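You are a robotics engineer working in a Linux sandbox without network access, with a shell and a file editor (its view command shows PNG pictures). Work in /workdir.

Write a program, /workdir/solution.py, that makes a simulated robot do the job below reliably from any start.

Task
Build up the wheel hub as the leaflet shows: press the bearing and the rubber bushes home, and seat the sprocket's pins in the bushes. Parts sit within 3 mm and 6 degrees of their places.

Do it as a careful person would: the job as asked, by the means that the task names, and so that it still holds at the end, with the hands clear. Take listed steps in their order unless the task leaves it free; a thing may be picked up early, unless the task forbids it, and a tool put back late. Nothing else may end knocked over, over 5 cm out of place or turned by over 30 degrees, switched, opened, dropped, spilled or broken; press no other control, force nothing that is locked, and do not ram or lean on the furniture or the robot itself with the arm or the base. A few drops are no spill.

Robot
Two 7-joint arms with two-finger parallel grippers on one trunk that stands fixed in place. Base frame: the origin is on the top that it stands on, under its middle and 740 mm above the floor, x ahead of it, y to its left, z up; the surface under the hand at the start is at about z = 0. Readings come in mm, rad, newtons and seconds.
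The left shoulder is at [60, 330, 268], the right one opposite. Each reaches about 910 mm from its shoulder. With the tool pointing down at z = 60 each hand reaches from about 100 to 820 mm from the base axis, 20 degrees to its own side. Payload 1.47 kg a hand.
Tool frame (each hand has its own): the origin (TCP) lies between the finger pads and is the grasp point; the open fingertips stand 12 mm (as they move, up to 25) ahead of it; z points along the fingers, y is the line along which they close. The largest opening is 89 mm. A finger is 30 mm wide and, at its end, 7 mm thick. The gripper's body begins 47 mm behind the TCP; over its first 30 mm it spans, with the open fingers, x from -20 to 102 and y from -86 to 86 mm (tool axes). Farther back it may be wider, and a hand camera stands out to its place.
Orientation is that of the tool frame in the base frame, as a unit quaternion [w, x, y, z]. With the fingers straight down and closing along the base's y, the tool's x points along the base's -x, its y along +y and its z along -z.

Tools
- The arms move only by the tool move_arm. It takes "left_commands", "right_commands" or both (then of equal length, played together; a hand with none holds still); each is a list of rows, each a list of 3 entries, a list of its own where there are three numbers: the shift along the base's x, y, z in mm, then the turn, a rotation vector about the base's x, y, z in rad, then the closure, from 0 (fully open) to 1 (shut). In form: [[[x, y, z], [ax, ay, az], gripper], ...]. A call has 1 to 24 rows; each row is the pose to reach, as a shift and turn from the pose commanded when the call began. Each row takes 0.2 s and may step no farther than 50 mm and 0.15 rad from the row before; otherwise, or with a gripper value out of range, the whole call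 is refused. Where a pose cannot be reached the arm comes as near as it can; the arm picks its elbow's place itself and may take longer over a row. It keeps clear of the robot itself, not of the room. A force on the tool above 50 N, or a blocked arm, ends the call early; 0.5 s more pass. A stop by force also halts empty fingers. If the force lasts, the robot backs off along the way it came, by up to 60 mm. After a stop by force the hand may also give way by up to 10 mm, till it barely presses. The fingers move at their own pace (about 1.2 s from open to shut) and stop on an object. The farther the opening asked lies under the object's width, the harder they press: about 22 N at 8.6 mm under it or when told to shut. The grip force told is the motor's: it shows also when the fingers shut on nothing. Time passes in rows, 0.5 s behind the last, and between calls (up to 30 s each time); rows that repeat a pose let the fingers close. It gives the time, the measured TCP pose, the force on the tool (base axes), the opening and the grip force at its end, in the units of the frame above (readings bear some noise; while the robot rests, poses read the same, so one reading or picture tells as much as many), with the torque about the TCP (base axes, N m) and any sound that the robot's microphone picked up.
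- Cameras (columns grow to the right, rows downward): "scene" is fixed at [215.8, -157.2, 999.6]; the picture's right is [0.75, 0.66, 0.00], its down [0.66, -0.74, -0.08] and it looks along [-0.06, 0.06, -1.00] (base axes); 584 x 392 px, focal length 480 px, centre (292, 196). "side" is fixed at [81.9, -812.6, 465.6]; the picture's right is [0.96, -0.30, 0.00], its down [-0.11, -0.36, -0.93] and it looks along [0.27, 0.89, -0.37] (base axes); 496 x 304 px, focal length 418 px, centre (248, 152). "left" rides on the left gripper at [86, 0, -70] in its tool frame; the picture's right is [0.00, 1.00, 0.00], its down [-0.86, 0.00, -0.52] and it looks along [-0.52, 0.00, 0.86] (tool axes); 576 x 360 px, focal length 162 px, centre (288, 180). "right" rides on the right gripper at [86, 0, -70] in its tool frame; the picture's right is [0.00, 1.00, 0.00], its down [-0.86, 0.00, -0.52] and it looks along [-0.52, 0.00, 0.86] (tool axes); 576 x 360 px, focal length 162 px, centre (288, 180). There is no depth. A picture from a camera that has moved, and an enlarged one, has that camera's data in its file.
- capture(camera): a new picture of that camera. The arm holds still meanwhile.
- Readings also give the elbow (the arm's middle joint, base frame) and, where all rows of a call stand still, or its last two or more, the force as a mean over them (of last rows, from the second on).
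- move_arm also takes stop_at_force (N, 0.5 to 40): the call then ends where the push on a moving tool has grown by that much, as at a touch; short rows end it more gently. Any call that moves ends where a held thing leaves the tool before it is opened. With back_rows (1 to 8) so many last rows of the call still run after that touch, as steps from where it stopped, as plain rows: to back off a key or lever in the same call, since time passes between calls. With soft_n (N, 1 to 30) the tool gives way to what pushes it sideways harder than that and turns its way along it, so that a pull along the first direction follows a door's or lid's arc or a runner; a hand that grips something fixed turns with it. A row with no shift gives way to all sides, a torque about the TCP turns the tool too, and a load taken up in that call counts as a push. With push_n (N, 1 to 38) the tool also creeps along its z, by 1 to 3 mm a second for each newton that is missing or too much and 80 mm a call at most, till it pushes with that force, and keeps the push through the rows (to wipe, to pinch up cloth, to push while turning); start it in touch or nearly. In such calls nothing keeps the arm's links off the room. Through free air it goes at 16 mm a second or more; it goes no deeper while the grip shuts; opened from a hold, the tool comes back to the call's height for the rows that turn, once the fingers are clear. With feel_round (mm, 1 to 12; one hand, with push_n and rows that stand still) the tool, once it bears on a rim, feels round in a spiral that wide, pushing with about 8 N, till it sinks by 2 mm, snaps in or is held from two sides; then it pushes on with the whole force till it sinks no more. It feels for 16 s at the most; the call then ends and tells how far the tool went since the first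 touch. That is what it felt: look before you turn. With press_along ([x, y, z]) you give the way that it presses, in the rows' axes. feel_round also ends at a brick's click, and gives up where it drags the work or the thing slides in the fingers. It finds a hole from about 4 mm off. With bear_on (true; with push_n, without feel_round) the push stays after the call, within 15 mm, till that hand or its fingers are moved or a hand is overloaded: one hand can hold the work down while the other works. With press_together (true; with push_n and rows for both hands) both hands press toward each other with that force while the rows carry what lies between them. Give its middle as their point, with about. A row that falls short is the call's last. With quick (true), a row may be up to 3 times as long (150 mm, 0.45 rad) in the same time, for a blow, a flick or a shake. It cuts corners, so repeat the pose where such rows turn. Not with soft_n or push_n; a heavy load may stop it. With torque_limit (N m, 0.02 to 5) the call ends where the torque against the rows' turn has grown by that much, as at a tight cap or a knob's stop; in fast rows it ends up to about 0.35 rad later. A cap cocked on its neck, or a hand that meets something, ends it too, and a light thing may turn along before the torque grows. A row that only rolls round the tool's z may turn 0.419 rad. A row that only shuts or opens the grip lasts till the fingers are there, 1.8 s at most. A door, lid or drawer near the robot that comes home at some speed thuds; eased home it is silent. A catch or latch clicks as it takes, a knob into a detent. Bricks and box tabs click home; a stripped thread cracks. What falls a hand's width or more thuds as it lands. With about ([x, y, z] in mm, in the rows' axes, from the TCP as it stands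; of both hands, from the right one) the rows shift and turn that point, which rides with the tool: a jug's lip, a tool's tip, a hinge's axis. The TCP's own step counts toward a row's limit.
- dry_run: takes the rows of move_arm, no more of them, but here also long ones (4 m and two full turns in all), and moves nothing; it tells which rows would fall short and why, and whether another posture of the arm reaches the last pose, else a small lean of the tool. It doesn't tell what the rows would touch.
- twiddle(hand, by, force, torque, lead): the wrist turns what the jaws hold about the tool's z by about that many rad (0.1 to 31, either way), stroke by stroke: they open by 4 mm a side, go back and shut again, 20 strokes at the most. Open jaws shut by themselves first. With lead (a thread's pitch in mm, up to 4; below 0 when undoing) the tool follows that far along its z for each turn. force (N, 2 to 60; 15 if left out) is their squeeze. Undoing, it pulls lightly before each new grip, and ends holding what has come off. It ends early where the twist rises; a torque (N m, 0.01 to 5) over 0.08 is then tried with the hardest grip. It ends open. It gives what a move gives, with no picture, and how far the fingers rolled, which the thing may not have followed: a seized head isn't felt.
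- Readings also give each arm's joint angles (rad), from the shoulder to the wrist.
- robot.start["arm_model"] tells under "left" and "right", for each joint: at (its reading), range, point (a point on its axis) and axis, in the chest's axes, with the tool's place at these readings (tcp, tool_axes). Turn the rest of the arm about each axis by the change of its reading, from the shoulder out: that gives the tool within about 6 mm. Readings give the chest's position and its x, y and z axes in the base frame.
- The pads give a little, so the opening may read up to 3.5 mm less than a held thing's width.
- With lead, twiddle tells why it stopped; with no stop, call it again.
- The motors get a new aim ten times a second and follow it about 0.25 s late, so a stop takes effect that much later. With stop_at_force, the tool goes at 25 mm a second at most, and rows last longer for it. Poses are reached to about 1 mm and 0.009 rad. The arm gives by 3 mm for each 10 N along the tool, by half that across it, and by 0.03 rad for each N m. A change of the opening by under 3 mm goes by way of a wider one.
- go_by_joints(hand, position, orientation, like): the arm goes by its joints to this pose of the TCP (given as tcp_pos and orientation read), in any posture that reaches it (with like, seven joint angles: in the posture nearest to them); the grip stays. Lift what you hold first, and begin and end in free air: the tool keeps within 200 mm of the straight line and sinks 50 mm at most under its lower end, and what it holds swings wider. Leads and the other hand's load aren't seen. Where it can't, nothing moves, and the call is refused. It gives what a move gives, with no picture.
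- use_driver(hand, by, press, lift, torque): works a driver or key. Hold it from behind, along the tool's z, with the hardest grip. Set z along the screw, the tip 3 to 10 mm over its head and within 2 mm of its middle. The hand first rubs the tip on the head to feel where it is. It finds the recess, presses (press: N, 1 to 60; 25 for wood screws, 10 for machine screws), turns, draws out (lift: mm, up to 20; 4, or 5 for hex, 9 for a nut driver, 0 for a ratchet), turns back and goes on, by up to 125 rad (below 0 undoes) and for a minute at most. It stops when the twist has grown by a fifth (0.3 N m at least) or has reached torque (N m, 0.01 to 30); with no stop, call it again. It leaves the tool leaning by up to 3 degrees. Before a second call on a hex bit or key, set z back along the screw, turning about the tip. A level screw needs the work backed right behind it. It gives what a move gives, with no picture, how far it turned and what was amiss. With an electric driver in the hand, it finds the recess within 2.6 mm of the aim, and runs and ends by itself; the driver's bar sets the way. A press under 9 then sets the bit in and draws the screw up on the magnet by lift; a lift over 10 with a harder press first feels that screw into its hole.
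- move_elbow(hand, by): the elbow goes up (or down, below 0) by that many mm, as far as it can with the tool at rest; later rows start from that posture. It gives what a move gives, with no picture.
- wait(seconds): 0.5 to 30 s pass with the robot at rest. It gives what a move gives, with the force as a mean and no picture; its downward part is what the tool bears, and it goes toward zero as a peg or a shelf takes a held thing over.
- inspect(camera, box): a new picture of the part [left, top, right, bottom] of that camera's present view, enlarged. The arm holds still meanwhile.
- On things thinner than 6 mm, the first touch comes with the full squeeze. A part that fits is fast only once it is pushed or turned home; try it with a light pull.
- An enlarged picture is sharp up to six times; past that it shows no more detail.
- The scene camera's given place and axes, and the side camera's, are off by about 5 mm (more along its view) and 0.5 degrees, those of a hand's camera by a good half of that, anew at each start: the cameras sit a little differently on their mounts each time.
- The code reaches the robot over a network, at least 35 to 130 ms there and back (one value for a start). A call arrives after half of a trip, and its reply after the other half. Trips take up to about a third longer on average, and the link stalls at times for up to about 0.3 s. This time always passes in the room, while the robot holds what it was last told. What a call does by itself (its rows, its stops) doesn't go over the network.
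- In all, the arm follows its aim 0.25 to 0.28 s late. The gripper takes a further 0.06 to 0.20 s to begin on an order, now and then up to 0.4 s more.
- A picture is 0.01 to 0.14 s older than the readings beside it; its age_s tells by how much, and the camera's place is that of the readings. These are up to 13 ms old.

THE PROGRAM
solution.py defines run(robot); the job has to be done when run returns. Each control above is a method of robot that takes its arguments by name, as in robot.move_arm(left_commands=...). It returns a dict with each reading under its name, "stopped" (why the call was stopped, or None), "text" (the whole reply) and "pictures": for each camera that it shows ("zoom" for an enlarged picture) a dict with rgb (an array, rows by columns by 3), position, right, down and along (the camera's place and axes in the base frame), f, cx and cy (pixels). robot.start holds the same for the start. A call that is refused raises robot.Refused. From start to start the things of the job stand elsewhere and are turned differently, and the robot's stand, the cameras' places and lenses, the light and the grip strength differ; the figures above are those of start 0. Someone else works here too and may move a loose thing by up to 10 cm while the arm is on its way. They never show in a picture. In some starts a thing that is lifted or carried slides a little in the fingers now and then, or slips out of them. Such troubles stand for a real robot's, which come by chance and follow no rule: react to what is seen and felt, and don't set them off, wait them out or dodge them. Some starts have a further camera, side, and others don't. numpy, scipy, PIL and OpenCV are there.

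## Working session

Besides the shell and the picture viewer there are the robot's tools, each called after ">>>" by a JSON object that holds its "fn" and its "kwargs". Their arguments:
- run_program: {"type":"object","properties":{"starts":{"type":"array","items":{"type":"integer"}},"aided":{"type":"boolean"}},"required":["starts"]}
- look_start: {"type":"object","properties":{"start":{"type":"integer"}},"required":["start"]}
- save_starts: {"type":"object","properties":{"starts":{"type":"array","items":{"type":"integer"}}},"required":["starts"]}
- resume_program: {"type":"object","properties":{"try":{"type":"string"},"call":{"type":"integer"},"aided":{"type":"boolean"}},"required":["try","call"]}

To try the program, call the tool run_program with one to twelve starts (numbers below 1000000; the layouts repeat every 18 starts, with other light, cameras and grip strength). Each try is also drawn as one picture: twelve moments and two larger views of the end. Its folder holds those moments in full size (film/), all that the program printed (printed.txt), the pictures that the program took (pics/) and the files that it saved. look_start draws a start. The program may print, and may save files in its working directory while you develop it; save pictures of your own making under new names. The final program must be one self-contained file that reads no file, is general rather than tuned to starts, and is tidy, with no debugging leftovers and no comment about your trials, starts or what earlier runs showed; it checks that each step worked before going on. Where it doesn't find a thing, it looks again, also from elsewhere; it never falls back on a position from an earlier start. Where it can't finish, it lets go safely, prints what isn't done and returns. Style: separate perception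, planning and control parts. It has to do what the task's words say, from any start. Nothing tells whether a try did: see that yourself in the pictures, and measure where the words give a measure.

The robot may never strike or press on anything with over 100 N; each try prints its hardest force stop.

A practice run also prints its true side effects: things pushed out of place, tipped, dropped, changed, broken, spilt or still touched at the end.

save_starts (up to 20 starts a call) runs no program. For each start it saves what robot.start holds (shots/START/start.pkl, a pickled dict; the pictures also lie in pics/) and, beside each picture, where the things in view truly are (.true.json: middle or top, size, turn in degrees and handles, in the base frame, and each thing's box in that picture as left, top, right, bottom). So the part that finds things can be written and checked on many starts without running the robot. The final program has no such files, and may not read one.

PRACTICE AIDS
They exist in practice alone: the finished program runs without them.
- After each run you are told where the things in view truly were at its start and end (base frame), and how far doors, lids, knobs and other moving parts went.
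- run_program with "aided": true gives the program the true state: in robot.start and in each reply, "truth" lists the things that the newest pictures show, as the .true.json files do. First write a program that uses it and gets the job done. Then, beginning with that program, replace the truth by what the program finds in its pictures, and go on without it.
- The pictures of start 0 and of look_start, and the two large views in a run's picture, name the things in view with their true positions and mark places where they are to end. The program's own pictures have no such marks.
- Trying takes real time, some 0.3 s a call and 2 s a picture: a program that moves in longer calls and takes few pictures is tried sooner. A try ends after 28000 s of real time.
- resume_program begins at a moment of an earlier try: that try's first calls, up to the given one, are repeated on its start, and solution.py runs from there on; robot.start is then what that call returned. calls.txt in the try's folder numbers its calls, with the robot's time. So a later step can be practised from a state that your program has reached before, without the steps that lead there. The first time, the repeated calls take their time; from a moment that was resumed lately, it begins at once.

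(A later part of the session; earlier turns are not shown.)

View /workdir/tmp/a.png

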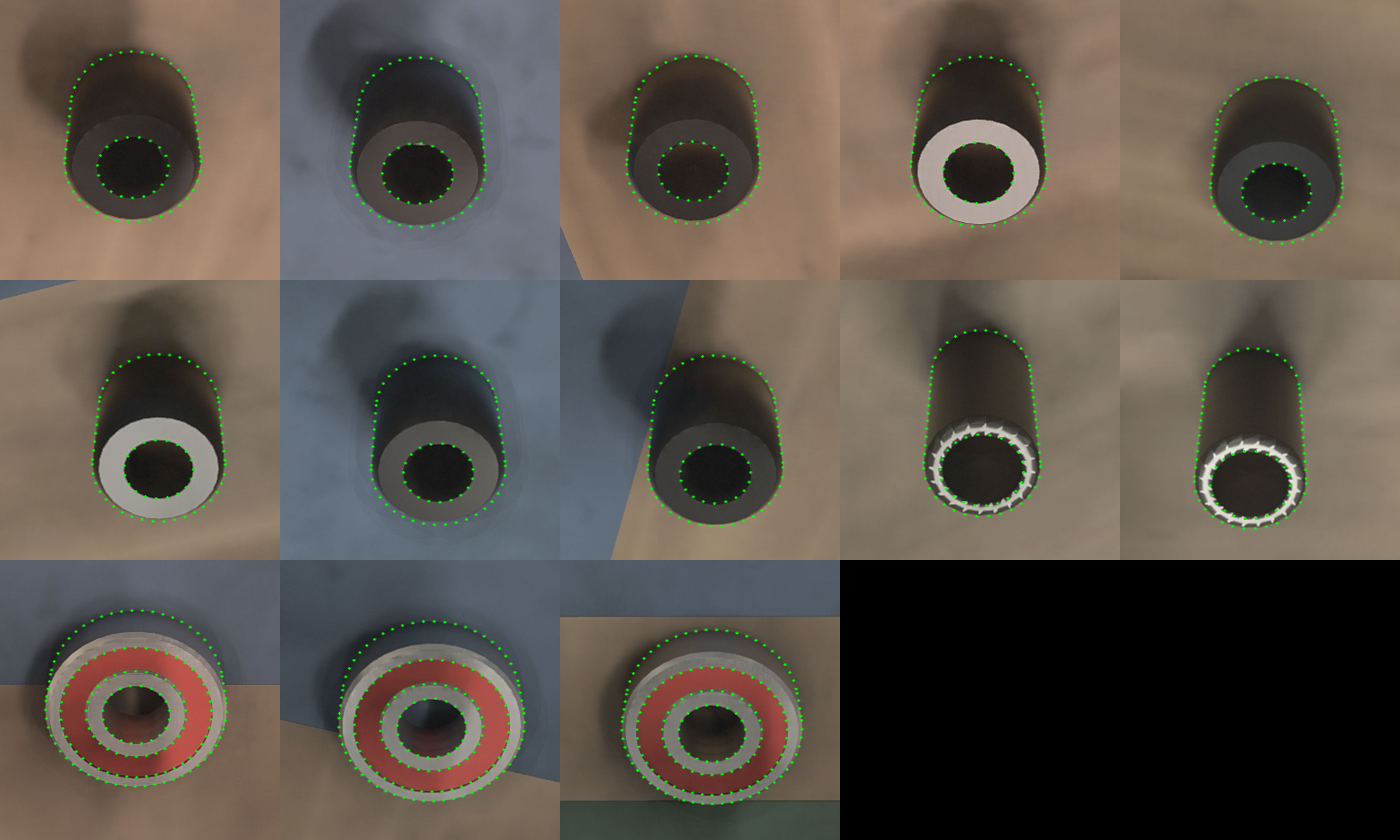

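```bash
cd /workdir && wc -l src/*.py && cat src/a_head.py src/b_view.py
```

```text
  251 src/a_head.py
  171 src/b_view.py
  153 src/c_fit.py
  152 src/d_find.py
  284 src/e_plan.py
  139 src/f_arms.py
  347 src/g_job.py
 1497 total
"""Build up the wheel hub: spacer tube, bearing, four rubber bushes, sprocket.

Perception  finds the parts and the obstacles in pictures of the hand cameras.
Planning    chooses the hand, the grasp and a path that is clear of the obstacles.
Control     moves the arms, by feel where they touch, and checks each step.

Lengths are in mm and angles in rad, in the base frame unless a name says otherwise.
"""
from dataclasses import dataclass, replace
from functools import cached_property, lru_cache

import cv2
import numpy as np
from scipy import ndimage
from scipy.optimize import least_squares
from scipy.spatial import cKDTree
from scipy.spatial.transform import Rotation

HANDS = ("left", "right")
UP = np.array([0.0, 0.0, 1.0])
QUARTER = np.pi / 2

# Outer radius, bore radius and height of each part.
SIZE = {
    "hub": (55.9, 9.3, 56.0),
    "tube": (9.0, 6.4, 34.0),
    "bearing": (16.0, 5.95, 10.0),
    "bush": (11.0, 5.7, 22.0),
    "sprocket": (60.0, 8.35, 42.0),
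}
HUB_TOP = 56.0
HUB_FLANGE = 66.0
SEAT_RADIUS = 16.15
POCKET_RADIUS = 11.27
PITCH = 38.0            # radius of the circle of the pockets, and of the sprocket's pins
SEAL_RADII = (8.8, 13.3)    # the bearing's red seal
CHAMFER = 0.9
BOSS_RADIUS = 20.0
COLLAR_RADIUS = 25.6
HOLE_RADIUS, HOLE_PITCH = 7.4, 40.0     # the sprocket's holes, between its pins
TEETH = 28
TOOTH = ([0.0, 0.19, 0.31, 0.44, 0.56, 0.69, 0.81, 1.0],        # from a tip to a valley
         [60.0, 59.5, 58.2, 56.1, 54.6, 53.5, 52.9, 52.5])
PLATE_TOP = 20.0        # above the ends of the sprocket's pins

# Height of the rim that a part has to pass, and of its foot once it is home.
RIM = {"tube": 46.0, "bearing": 56.0, "bush": 56.0, "sprocket": 62.0}
HOME = {"tube": 12.0, "bearing": 46.0, "bush": 40.0, "sprocket": 47.0}


# ======================================================================================
# Geometry
# ======================================================================================

def wrap(angle, period=2 * np.pi):
    return (angle + period / 2) % period - period / 2


def unit(v):
    return v / np.maximum(np.linalg.norm(v, axis=-1, keepdims=True), 1e-9)


def turn(vector):
    return Rotation.from_rotvec(vector).as_matrix()


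def rotvec(matrix):
    return Rotation.from_matrix(matrix).as_rotvec()


def heading(v):
    return float(np.arctan2(v[1], v[0]))


def ray(angle):
    """Level unit vector(s) with the given heading."""
    angle = np.asarray(angle, float)
    return np.stack([np.cos(angle), np.sin(angle), np.zeros_like(angle)], -1)


def at_height(p, z):
    return np.array([p[0], p[1], z], float)


def apart(a, b):
    """Level distance between two points."""
    return float(np.hypot(a[0] - b[0], a[1] - b[1]))


@dataclass(frozen=True)
class Pose:
    """A place and three axes (the columns of R)."""
    p: np.ndarray
    R: np.ndarray

    def __matmul__(self, other):
        return Pose(self.p + self.R @ other.p, self.R @ other.R)

    def inverse(self):
        return Pose(-self.R.T @ self.p, self.R.T)

    def apply(self, points):
        return self.p + np.asarray(points) @ self.R.T

    def local(self, points):
        return (np.asarray(points) - self.p) @ self.R

    def shifted(self, by):
        return Pose(self.p + by, self.R)

    @property
    def yaw(self):
        return heading(self.R[:, 0])

    @property
    def lean(self):
        """Angle between the z axis and the vertical, either way up."""
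        return float(np.arccos(min(1.0, abs(self.R[2, 2]))))


def upright(p, yaw=0.0):
    return Pose(np.array(p, float), turn(yaw * UP))


def tool_axes(yaw, tilt=0.0):
    """Fingers down, the camera's side toward yaw; a tilt over 0 lowers the camera."""
    return turn(yaw * UP) @ np.diag([1.0, -1.0, -1.0]) @ turn([0.0, -tilt, 0.0])


@dataclass(eq=False)
class Part:
    """A part, with its pose at the middle of its axis. The yaw of the hub points at
    a pocket, that of the sprocket at a pin."""
    kind: str
    pose: Pose
    score: float = 0.0

    @property
    def p(self):
        return self.pose.p

    @property
    def lying(self):
        return self.pose.lean > np.pi / 4


def standing(kind, p, yaw=0.0, floor=0.0, score=0.0):
    return Part(kind, upright(at_height(p, floor + SIZE[kind][2] / 2), yaw), score)


def lying(kind, p, direction, floor=0.0):
    axes = turn(direction * UP) @ turn([0.0, QUARTER, 0.0])
    return Part(kind, Pose(at_height(p, floor + SIZE[kind][0]), axes))


def pockets(hub):
    return at_height(hub.p, HUB_TOP) + PITCH * ray(hub.pose.yaw + QUARTER * np.arange(4))


# ======================================================================================
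# Solids: the parts, the hand and the robot's fixed pieces
# ======================================================================================

ORIGIN = upright([0.0, 0.0, 0.0])


def signed_distance(excess):
    return np.linalg.norm(np.maximum(excess, 0), axis=-1) + np.minimum(excess.max(-1), 0)


@dataclass(frozen=True)
class Box:
    pose: Pose
    low: tuple
    high: tuple

    def distance(self, points):
        v = self.pose.local(points)
        return signed_distance(np.maximum(self.low - v, v - self.high))

    def surface(self, step):
        ticks = [np.linspace(a, b, int(np.ceil((b - a) / step)) + 1) for a, b in zip(self.low, self.high)]
        v = np.stack(np.meshgrid(*ticks), -1).reshape(-1, 3)
        return self.pose.apply(v[((v == self.low) | (v == self.high)).any(1)])


@dataclass(frozen=True)
class Cylinder:
    pose: Pose
    radius: float
    low: float
    high: float

    def distance(self, points):
        v = self.pose.local(points)
        axial = np.maximum(self.low - v[..., 2], v[..., 2] - self.high)
        return signed_distance(np.stack([np.hypot(v[..., 0], v[..., 1]) - self.radius, axial], -1))

    def surface(self, step):
        around = ray(np.linspace(0, 2 * np.pi, int(2 * np.pi * self.radius / step) + 4, endpoint=False))
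        levels = np.linspace(self.low, self.high, int(np.ceil((self.high - self.low) / step)) + 1)
        return self.pose.apply((self.radius * around[:, None] + levels[:, None] * UP).reshape(-1, 3))


def part_solids(part):
    radius, _, height = SIZE[part.kind]
    foot, top = -height / 2, height / 2
    if part.kind == "sprocket":
        plate = foot + PLATE_TOP
        return [Cylinder(part.pose, BOSS_RADIUS - CHAMFER, plate, top),
                Cylinder(part.pose, radius, plate - 5, plate),
                Cylinder(part.pose, PITCH + 6, foot, plate - 5)]
    solids = [Cylinder(part.pose, radius, foot, top)]
    if part.kind == "hub":
        solids.append(Cylinder(part.pose, HUB_FLANGE, foot, foot + 10))
    return solids


def fingertip(gap):
    """How far the fingertips stand ahead of the TCP at this opening."""
    return float(np.interp(gap, [0, 32, 45, 65, 89], [24.5, 24.8, 23.5, 19.5, 12.0]))


def finger_solids(tool, gap):
    tip, inner = fingertip(gap), gap / 2
    steps = [(7, tip - 12, tip, 15), (13, tip - 38, tip - 12, 15), (22, -45, tip - 38, 12)]
    return [Box(tool, (-half, min(s * inner, s * (inner + thick)), back), (half, max(s * inner, s * (inner + thick)), front))
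            for s in (-1, 1) for thick, back, front, half in steps]


def hand_solids(tool, gap):
    knuckles = float(np.interp(gap, [0, 36, 55, 89], [60, 70, 77, 86]))
    return finger_solids(tool, gap) + [
        Box(tool, (-9, -inner_knuckles(gap), -45), (9, inner_knuckles(gap), -30)),
        Box(tool, (-9, -knuckles, -75), (9, knuckles, -45)),
        Box(tool, (-26, -54, -85), (32, 54, -45)),
        Box(tool, (-58, -54, -185), (40, 56, -85)),
        Box(tool, (40, -15, -128), (80, 15, -90)),
        Box(tool, (76, -15, -102), (114, 15, -65)),
    ]


def inner_knuckles(gap):
    return gap / 2 + 36


POST = [Cylinder(ORIGIN, 50, 0, 40), Cylinder(ORIGIN, 31, 40, 88), Box(ORIGIN, (-105, -26, 88), (70, 26, 106)),
        Cylinder(Pose(np.array([-5.0, 0.0, 106.0]), turn([0.0, -0.226, 0.0])), 20, 0, 600)]
SHOULDER = {"left": np.array([60.0, 330.0, 268.0]), "right": np.array([60.0, -330.0, 268.0])}
ARM_BASES = [Cylinder(upright(at_height(p, 0)), radius, 0, top)
             for p in SHOULDER.values() for radius, top in ((64, 12), (54, 330))]


# ======================================================================================
# Perception: pictures
# ======================================================================================

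class Mount:
    """How a camera really sits, as a shift and a turn in its own axes."""

    def __init__(self):
        self.offset = np.zeros(6)
        self.measured = False


class View:
    """A picture with its camera, and the robot's solids that hide a part of it.
    The camera's pose follows the mount's calibration."""

    def __init__(self, picture, mount, screens=()):
        self.rgb = np.asarray(picture["rgb"], np.float32)
        axes = np.array([picture["right"], picture["down"], picture["along"]], float).T
        self.given = Pose(np.array(picture["position"], float), Rotation.from_matrix(axes).as_matrix())
        self.f = float(picture["f"])
        self.centre = np.array([picture["cx"], picture["cy"]], float) - 0.5
        self.size = self.rgb.shape[1], self.rgb.shape[0]
        self.mount = mount
        self.screens = [*screens, *POST]

    @property
    def camera(self):
        return self.given @ Pose(self.mount.offset[:3], turn(self.mount.offset[3:]))

    @cached_property
    def tone(self):
        """Log brightness, in which an edge is as strong in shadow as in light."""
        return np.log(self.rgb + 20)

    @cached_property
    def edges(self):
        return edge_field(self.tone)

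    def project(self, points):
        v = self.camera.local(points)
        return self.centre + self.f * v[..., :2] / np.maximum(v[..., 2:], 1e-3)

    def pixels_per_mm(self, point):
        return self.f / max(self.camera.local(point)[2], 20.0)

    def sees(self, uv, margin=2):
        width, height = self.size
        return ((uv[..., 0] > margin) & (uv[..., 0] < width - 1 - margin)
                & (uv[..., 1] > margin) & (uv[..., 1] < height - 1 - margin))

    def hidden(self, points, solids, margin):
        """Which points lie behind one of the solids, grown by the margin."""
        eye = self.camera.p
        hidden = np.zeros(len(points), bool)
        toward = unit(eye - points)
        for solid in solids:
            near, far = np.zeros(len(points)), np.linalg.norm(eye - points, axis=1)
            for _ in range(22):     # the distance to a convex solid has one minimum along a ray
                probes = np.stack([(near + far) / 2 - 0.02, (near + far) / 2 + 0.02])
                before, after = solid.distance(points + probes[..., None] * toward)
                near, far = np.where(after < before, probes[0], near), np.where(after < before, far, probes[1])
                if (far - near).max() < 1.0:
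                    break
            hidden |= np.minimum(before, after) < margin
        return hidden

    def plane(self, z):
        """Homography from (x, y) at height z to pixels."""
        camera = self.camera
        lens = np.array([[self.f, 0, self.centre[0]], [0, self.f, self.centre[1]], [0, 0, 1]])
        return lens @ camera.R.T @ np.array([[1, 0, -camera.p[0]], [0, 1, -camera.p[1]], [0, 0, z - camera.p[2]]])

    def from_above(self, grid, z):
        """The tone as a map of the plane at height z."""
        shrink = grid.cell * self.f / max(self.camera.p[2] - z, 20.0)
        image = cv2.GaussianBlur(self.tone, (0, 0), 0.35 * shrink) if shrink > 1.5 else self.tone
        return cv2.warpPerspective(image, self.plane(z) @ grid.to_world, grid.shape[::-1],
                                   flags=cv2.INTER_LINEAR | cv2.WARP_INVERSE_MAP, borderMode=cv2.BORDER_REPLICATE)

    def covers(self, grid, z):
        """Which cells at height z the picture shows."""
        points = grid.points(z)[::6, ::6]
        flat = points.reshape(-1, 3)
        shown = self.sees(self.project(flat)) & (self.camera.local(flat)[:, 2] > 1)
        shown[shown] = ~self.hidden(flat[shown], self.screens, 1.0) if shown.any() else False
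        coarse = shown.reshape(points.shape[:2])
        rows, columns = (np.minimum((np.arange(n) + 3) // 6, m - 1) for n, m in zip(grid.shape, coarse.shape))
        return coarse[np.ix_(rows, columns)]


class Grid:
    """Cells over a rectangle of the table: rows go along y, columns along x."""

    def __init__(self, low, high, cell):
        self.low, self.cell = np.array(low[:2], float), cell
        self.shape = tuple(int((high[k] - low[k]) / cell) + 1 for k in (1, 0))
        self.to_world = np.array([[cell, 0, low[0]], [0, cell, low[1]], [0, 0, 1]], float)

    def points(self, z=0.0):
        rows, columns = np.indices(self.shape)
        return np.stack([self.low[0] + self.cell * columns, self.low[1] + self.cell * rows,
                         np.full(self.shape, float(z))], -1)

    def peaks(self, scores, least, spacing, most):
        """The best local maxima of a map, as (place, row, column)."""
        width = 2 * int(spacing / self.cell) + 1
        rows, columns = np.nonzero((scores >= ndimage.maximum_filter(scores, width)) & (scores > least))
        order = np.argsort(-scores[rows, columns])[:most]
        return [(np.array([*(self.low + self.cell * np.array([c, r])), 0.0]), r, c)
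                for r, c in zip(rows[order], columns[order])]


def sample(image, uv):
    """Values of an image at the pixel places uv, of any shape."""
    flat = uv.reshape(-1, 2).astype(np.float32)
    padded = np.resize(flat, (-(-len(flat) // 1024), 1024, 2))
    values = cv2.remap(image, padded, None, cv2.INTER_LINEAR, borderMode=cv2.BORDER_REPLICATE)
    return values.reshape(-1, *image.shape[2:])[:len(flat)].reshape(*uv.shape[:-1], *image.shape[2:])


def channel_sum(image):
    return cv2.transform(image, np.ones((1, 3), np.float32))


def edge_field(tone):
    """Cosine and sine of twice the direction across the edges; near 0 where there is no edge."""
    smooth = cv2.GaussianBlur(tone, (0, 0), 0.8)
    gx, gy = (cv2.Sobel(smooth, -1, dx, 1 - dx, scale=0.125) for dx in (1, 0))
    xx, yy, xy = channel_sum(gx * gx), channel_sum(gy * gy), channel_sum(gx * gy)
    floor = np.clip(12 * np.median(xx + yy), 0.02 ** 2, 0.06 ** 2)
    return np.dstack([xx - yy, 2 * xy]) / (xx + yy + floor)[..., None]


def raised_points(reference, partners, top=275.0):
    """Stereo by a sweep of level planes: the points that stand above the table,
    in the frame of the reference camera."""
    def blur(a):
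        return cv2.boxFilter(a, -1, (5, 5))

    def detail(image):
        mean = blur(image)
        return mean, np.maximum(blur(channel_sum(image * image)) - channel_sum(mean * mean), 0)

    camera = reference.camera
    heights = camera.p[2] - 1 / np.linspace(1 / (camera.p[2] + 10), 1 / (camera.p[2] - top), 110)
    base = cv2.GaussianBlur(reference.rgb, (0, 0), 0.7)
    others = [cv2.GaussianBlur(view.rgb, (0, 0), 0.7) for view in partners]
    base_mean, base_variance = detail(base)
    agreement = np.zeros((len(heights), *base_variance.shape), np.float32)
    for level, z in enumerate(heights):
        for view, image in zip(partners, others):
            warp = view.plane(z) @ np.linalg.inv(reference.plane(z))
            moved = cv2.warpPerspective(image, warp, reference.size, flags=cv2.INTER_LINEAR | cv2.WARP_INVERSE_MAP)
            mean, variance = detail(moved)
            shared = blur(channel_sum(base * moved)) - channel_sum(base_mean * mean)
            colour = channel_sum(cv2.absdiff(base_mean, mean)) / (channel_sum(base_mean + mean) + 60)
            agreement[level] += (2 * shared / (base_variance + variance + 12) - colour) / len(partners)
    best = agreement.argmax(0)
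    score = agreement.max(0)
    on_table = agreement[heights < 9].max(0)
    for near in range(-3, 4):
        np.put_along_axis(agreement, np.clip(best + near, 0, len(heights) - 1)[None], -1, 0)
    sure = (score > 0.6) & (score > on_table + 0.15) & (score > agreement.max(0) + 0.08) & (heights[best] > 14)
    levels = np.where(sure, best, -100).astype(np.int16)
    cv2.filterSpeckles(levels, -100, 25, 2)
    rows, columns = np.nonzero(levels >= 0)
    rays = np.c_[(np.c_[columns, rows] - reference.centre) / reference.f, np.ones(len(rows))]
    return rays * ((heights[levels[rows, columns]] - camera.p[2]) / (rays @ camera.R[2]))[:, None]
```

```bash
cd /workdir && cat src/c_fit.py src/d_find.py
```

```text
# ======================================================================================
# Perception: fitting a part's outline to pictures
# ======================================================================================

def arc(radius, z, centre=(0, 0), start=0.0, end=2 * np.pi):
    """Points along an arc, with their tangents."""
    count = int(np.clip((end - start) * radius / 1.8, 3, 96))
    angles = start + (end - start) * (np.arange(count) + 0.5) / count
    return at_height(centre, z) + radius * ray(angles), ray(angles + QUARTER)


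def teeth(z):
    def edge(angles):
        phase = np.abs(wrap(angles * TEETH)) / np.pi
        return z * UP + np.interp(phase, *TOOTH)[:, None] * ray(angles)

    angles = 2 * np.pi / TEETH * (np.arange(TEETH)[:, None] + [-0.24, -0.17, 0.17, 0.24, 0.5]).ravel()
    return edge(angles), unit(edge(angles + 0.004) - edge(angles - 0.004))


def outline(part, eye):
    """The edges that a part turns toward the eye, as points and tangents in the base frame."""
    radius, bore, height = SIZE[part.kind]
    top = height / 2
    if part.kind == "hub":
        lines = [arc(radius, top), arc(SEAT_RADIUS, top)]
        lines += [arc(POCKET_RADIUS, top, PITCH * ray(k * QUARTER)) for k in range(4)]
    elif part.kind == "sprocket":
        plate = PLATE_TOP - top
        lines = [teeth(plate), arc(BOSS_RADIUS - CHAMFER, top), arc(bore, top), arc(COLLAR_RADIUS, plate)]
        lines += [arc(HOLE_RADIUS, plate, HOLE_PITCH * ray((k + 0.5) * QUARTER)) for k in range(4)]
    else:
        eye = part.pose.local(eye)
        end = np.copysign(1.0, eye[2])
        shoulder = end * (top - CHAMFER)
        facing, spread = heading(eye), np.arccos(min(1.0, radius / np.hypot(eye[0], eye[1])))
        lines = [arc(radius, shoulder, start=facing + spread, end=facing + 2 * np.pi - spread)]
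        if spread > 0.3:
            along = np.linspace(-shoulder, shoulder, int(height / 2.5))[:, None] * UP
            lines += [(radius * ray(facing + side * spread) + along, np.tile(UP, (len(along), 1))) for side in (-1, 1)]
            lines.append(arc(radius, -shoulder, start=facing - spread, end=facing + spread))
        if abs(eye[2]) - top > 0.3 * np.hypot(eye[0], eye[1]):
            lines += [arc(r, end * top) for r in (bore, *(SEAL_RADII if part.kind == "bearing" else ()))]
    points, tangents = (np.concatenate(column) for column in zip(*lines))
    return part.pose.apply(points), tangents @ part.pose.R.T


def visible_outline(view, parts, others=()):
    """The outline of a group of parts, without what they or anything else hide."""
    points, tangents = [], []
    for part in parts:
        p, t = outline(part, view.camera.p)
        own = part_solids(part)[:1] if part.kind == "sprocket" else []
        fellows = [solid for other in parts if other is not part for solid in part_solids(other)]
        around = [solid for other in others for solid in part_solids(other)]
        keep = view.sees(view.project(p), 3)
        if keep.any():
            keep[keep] = ~(view.hidden(p[keep], own + fellows, -0.4) | view.hidden(p[keep], view.screens + around, 1.2))
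        points.append(p[keep])
        tangents.append(t[keep])
    return np.concatenate(points), np.concatenate(tangents)


def across(view, points, tangents):
    """Pixel places of outline points, and the picture's direction across the outline."""
    uv = view.project(points)
    along = unit(view.project(points + 0.1 * tangents) - uv)
    return uv, along[..., ::-1] * [1, -1]


def edge_match(view, uv, normals):
    """From 1 where the picture has an edge that runs as expected to 0 or less where not."""
    field = sample(view.edges, uv)
    nx, ny = normals[..., 0], normals[..., 1]
    return (field[..., 0] * (nx * nx - ny * ny) + field[..., 1] * 2 * nx * ny) * view.sees(uv)


def nearest_edges(view, uv, normals, reach):
    """Along each normal, the clearest edge within reach: its pixel place and its weight."""
    steps = np.arange(-reach - 2.0, reach + 2.01, 0.5)
    profile = sample(view.tone, uv[:, None] + steps[:, None] * normals[:, None])
    slope = np.linalg.norm(ndimage.gaussian_filter1d(profile, 1.6, axis=1, order=1), axis=-1)
    crest = (slope[:, 1:-1] >= slope[:, :-2]) & (slope[:, 1:-1] > slope[:, 2:]) & (np.abs(steps[1:-1]) <= reach)
    merit = crest * np.sqrt(slope[:, 1:-1]) * np.exp(-0.7 * (steps[1:-1] / reach) ** 2)
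    rows, k = np.arange(len(uv)), merit.argmax(1) + 1
    close = steps[k, None] + np.arange(-2.5, 2.6, 0.5)
    rise = (np.diff(sample(view.rgb, uv[:, None] + close[..., None] * normals[:, None]), axis=1) ** 2).sum(-1) + 1e-6
    found = uv + ((rise * (close[:, 1:] - 0.25)).sum(1) / rise.sum(1))[:, None] * normals
    return found, np.clip(edge_match(view, found, normals), 0, 1) * crest[rows, k - 1]


ON_TABLE = (30, 30, 0, 0, 0, 0.3)       # how far a fit may shift and turn a part; 0: not at all
MOUNT_PLAY = (2.0, 2.0, 4.0, 0.004, 0.004)


def carried(parts, motion):
    return [replace(part, pose=motion @ part.pose) for part in parts]


def slide_onto(views, parts, span, axes=np.eye(3)[:2], others=()):
    """The group shifted, by up to span along two axes, to where it matches the edges best."""
    ticks = np.linspace(-span, span, 2 * int(np.clip(span / 0.7, 4, 20)) + 1)
    shifts = np.stack(np.meshgrid(ticks, ticks), -1).reshape(-1, 2) @ axes
    total = -0.5 * (np.linalg.norm(shifts, axis=1) / span) ** 2
    for view in views:
        points, tangents = visible_outline(view, parts, others)
        if len(points):
            total += edge_match(view, view.project(points + shifts[:, None]), across(view, points, tangents)[1]).sum(1)
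    return carried(parts, upright(shifts[total.argmax()]))


def fit(views, parts, play=ON_TABLE, axes=np.eye(3), others=(), mount=None, reaches=(2.5, 1.2, 0.7)):
    """Move a rigid group of parts onto the edges in the pictures, and with it the given
    mount. The first part of the group comes back with the share of its outline that was found."""
    free = np.flatnonzero(play)
    spread = np.r_[np.array(play, float)[free], MOUNT_PLAY if mount else []]
    pivot = parts[0].p
    level_axes = views[0].given.R[:2]       # a camera's turn about the vertical can't be told from the part's

    def motion(x):
        values, six = x * spread, np.zeros(6)
        six[free] = values[:len(free)]
        if mount:
            mount.offset = np.r_[values[-5:-2], values[-2:] @ level_axes]
        rotation = turn(axes @ six[3:])
        return Pose(pivot + axes @ six[:3] - rotation @ pivot, rotation)

    x = np.zeros(len(spread))
    now = motion(x)
    outlines = [(view, *visible_outline(view, parts, others)) for view in views]
    outlines = [entry for entry in outlines if len(entry[1]) > 10]
    if not outlines:
        return replace(parts[0], score=0.0)
    for reach in reaches:
        matches = []
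        for view, points, tangents in outlines:
            uv, normals = across(view, now.apply(points), tangents @ now.R.T)
            pixels = max(reach * view.pixels_per_mm(pivot), 1.5)
            found, weight = nearest_edges(view, uv, normals, pixels)
            matches.append((view, points, normals, found, weight * 3 / pixels))

        def misfit(x):
            now = motion(x)
            off = np.concatenate([weight * ((view.project(now.apply(points)) - found) * normals).sum(1)
                                  for view, points, normals, found, weight in matches])
            return np.r_[np.sign(off) * np.sqrt(np.log1p(off ** 2)), x]

        x = least_squares(misfit, x, max_nfev=12).x
        now = motion(x)
    match = [edge_match(view, *across(view, now.apply(points), tangents @ now.R.T)) for view, points, tangents in outlines]
    return replace(carried(parts, now)[0], score=float(np.concatenate(match).mean()))


# ======================================================================================
# Perception: finding the parts
# ======================================================================================

# The circles by which a flat-topped part is first spotted: (height, radius) of those round
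# its axis, and (height, radius, pitch, angle from the part's yaw) of its four holes.
RINGS = {"hub": [(56.0, 55.9), (56.0, SEAT_RADIUS)],
         "sprocket": [(42.0, BOSS_RADIUS - CHAMFER), (42.0, 8.35), (PLATE_TOP, COLLAR_RADIUS)],
         "bearing": [(10.0, SEAL_RADII[0]), (10.0, SEAL_RADII[1]), (9.0, 16.0)]}
HOLES = {"hub": (56.0, POCKET_RADIUS, PITCH, 0.0), "sprocket": (PLATE_TOP, HOLE_RADIUS, HOLE_PITCH, QUARTER / 2)}
LEAST_SCORE = {"hub": 0.45, "sprocket": 0.4, "bearing": 0.4, "bush": 0.4, "tube": 0.4}


def polar_grid(radius, cell):
    ticks = np.arange(-int(radius / cell) - 2, int(radius / cell) + 3) * cell
    x, y = np.meshgrid(ticks, ticks)
    return np.hypot(x, y), np.arctan2(y, x)


def ring_map(field, radius, cell):
    """How well the edges round each cell form a circle of this radius."""
    distance, angle = polar_grid(radius, cell)
    band = np.maximum(0, 1 - np.abs(distance - radius) / (1.2 * cell))
    kernels = [(band * wave(2 * angle) / band.sum()).astype(np.float32) for wave in (np.cos, np.sin)]
    return sum(cv2.filter2D(field[..., k], -1, kernels[k]) for k in (0, 1))


def band_mean(image, inner, outer, cell):
    distance, _ = polar_grid(outer, cell)
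    band = ((distance >= inner) & (distance <= outer)).astype(np.float32)
    return cv2.filter2D(image, -1, band / band.sum())


def pooled(views, grid, z, measure):
    """The mean of a map over the pictures that show each cell."""
    total, count = 0.0, 0.0
    for view in views:
        shown = view.covers(grid, z)
        if shown.any():
            total, count = total + measure(view) * shown, count + shown
    return total / (count + 0.05) + np.zeros(grid.shape, np.float32)


def spot_flat(views, grid, kind, most):
    """Likely poses of the hub, the sprocket or the bearing."""
    def rings(z, radius):
        return pooled(views, grid, z, lambda view: ring_map(edge_field(view.from_above(grid, z)), radius, grid.cell))

    score = sum(rings(z, radius) for z, radius in RINGS[kind]) / len(RINGS[kind])
    yaws = np.zeros(grid.shape)
    if kind in HOLES:
        z, radius, pitch, phase = HOLES[kind]
        holes, best = rings(z, radius).astype(np.float32), np.full(grid.shape, -1.0)
        for yaw in np.linspace(0, QUARTER, 36, endpoint=False):
            offsets = pitch / grid.cell * ray(yaw + phase + QUARTER * np.arange(4))
            four = sum(cv2.warpAffine(holes, np.array([[1, 0, -dx], [0, 1, -dy]]), grid.shape[::-1]) for dx, dy, _ in offsets) / 4
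            yaws, best = np.where(four > best, yaw, yaws), np.maximum(four, best)
        score = (score + best) / 2
    return [standing(kind, place, yaws[row, column]) for place, row, column in grid.peaks(score, 0.1, 12, most)]


def spot_dark(views, grid, most, floor=0.0):
    """Places of dark things about as big as a bush or the tube."""
    def darkness(view):
        light = view.from_above(grid, floor + 13).max(2)
        return band_mean(light, 15, 23, grid.cell) - band_mean(light, 0, 9, grid.cell)

    return [place for place, _, _ in grid.peaks(pooled(views, grid, floor + 13, darkness), 0.12, 10, most)]


def colour_at(views, points, percentile=50):
    """The colour of the points, over the pictures that show them."""
    seen = []
    for view in views:
        uv = view.project(points)
        seen.append(sample(view.rgb, uv)[view.sees(uv) & ~view.hidden(points, view.screens, 1.0)])
    seen = np.concatenate(seen)
    return np.percentile(seen, percentile, 0) if len(seen) else np.full(3, np.nan)


def right_colour(views, part):
    """The bearing has a red seal; a bush and the tube are darker than what lies round them."""
    radius, _, height = SIZE[part.kind]
    if part.kind == "bearing":
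        end = np.copysign(height / 2, part.pose.local(views[0].camera.p)[2])
        seal, race = (colour_at(views, part.pose.apply(arc(r, end)[0])) + 5 for r in (11.0, 14.4))
        return bool(seal[0] / seal[1] > 1.15 * race[0] / race[1])
    if part.kind in ("bush", "tube"):
        core = part.pose.apply(np.linspace(-0.35, 0.2, 12)[:, None] * height * UP)
        around = arc(radius + 12, part.p[2], part.p)[0]
        return bool(colour_at(views, core, 20).max() < 0.85 * colour_at(views, around).max())
    return True


def showing(views, point):
    return [view for view in views if view.sees(view.project(point), 6) and view.camera.local(point)[2] > 20
            and not view.hidden(point[None], view.screens, 0.0)[0]]


def settle(views, guess, span, others=()):
    """The part fitted near a guess of its pose, or None if the pictures don't bear it out."""
    views = showing(views, guess.p)
    if not views:
        return None
    play = (30, 30, 0, 0, 0, 0.3 if guess.kind in HOLES or guess.lying else 0)
    part = fit(views, slide_onto(views, [guess], span, others=others), play, others=others)
    return part if part.score > LEAST_SCORE[part.kind] and right_colour(views, part) else None


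def best_of(parts):
    return max((part for part in parts if part), key=lambda part: part.score, default=None)


def find_flat(views, grid, kind, others=()):
    return best_of(settle(views, guess, 3, others) for guess in spot_flat(views, grid, kind, 4))


def find_dark(views, grid, others=(), most=16):
    """Bushes and tubes, the clearest first."""
    found = []
    for place in spot_dark(views, grid, most + 8 * len(others)):
        if any(apart(place, other.p) < SIZE[other.kind][0] + 4 for other in others):
            continue
        part = best_of(settle(views, standing(kind, place), 9, others) for kind in ("bush", "tube"))
        if part and all(apart(part.p, other.p) > 12 for other in found):
            found.append(part)
    return sorted(found, key=lambda part: -part.score)


def find_parts(views, grid, assembly):
    """All the loose parts that the pictures show."""
    parts = []
    for kind in ("sprocket", "bearing"):
        if all(part.kind != kind for part in assembly):
            parts += filter(None, [find_flat(views, grid, kind, assembly + parts)])
    return parts + find_dark(views, grid, assembly + parts)


def confirm(views, part):
    """A part seen again from near by; a dark one may prove to be of the other kind."""
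    kinds = ("bush", "tube") if part.kind in ("bush", "tube") else (part.kind,)
    return best_of(settle(views, standing(kind, part.p, part.pose.yaw), 12) for kind in kinds)


def fit_in_hand(views, part, tool):
    """The fingers centre a part and square it to their pads, but it may slide and swing between them."""
    if part.kind != "sprocket":
        return fit(views, slide_onto(views, [part], 4, tool.R.T[[0, 2]]), (3, 0.3, 1.5, 0, 0.1, 0), tool.R)
    twists = [Pose(part.p, turn(angle * UP) @ part.pose.R) for angle in np.radians(np.arange(-15, 16, 3))]
    return best_of(fit(views, [Part(part.kind, pose)], (3, 1, 3, 0.02, 0.06, 0.2), tool.R) for pose in twists)
```

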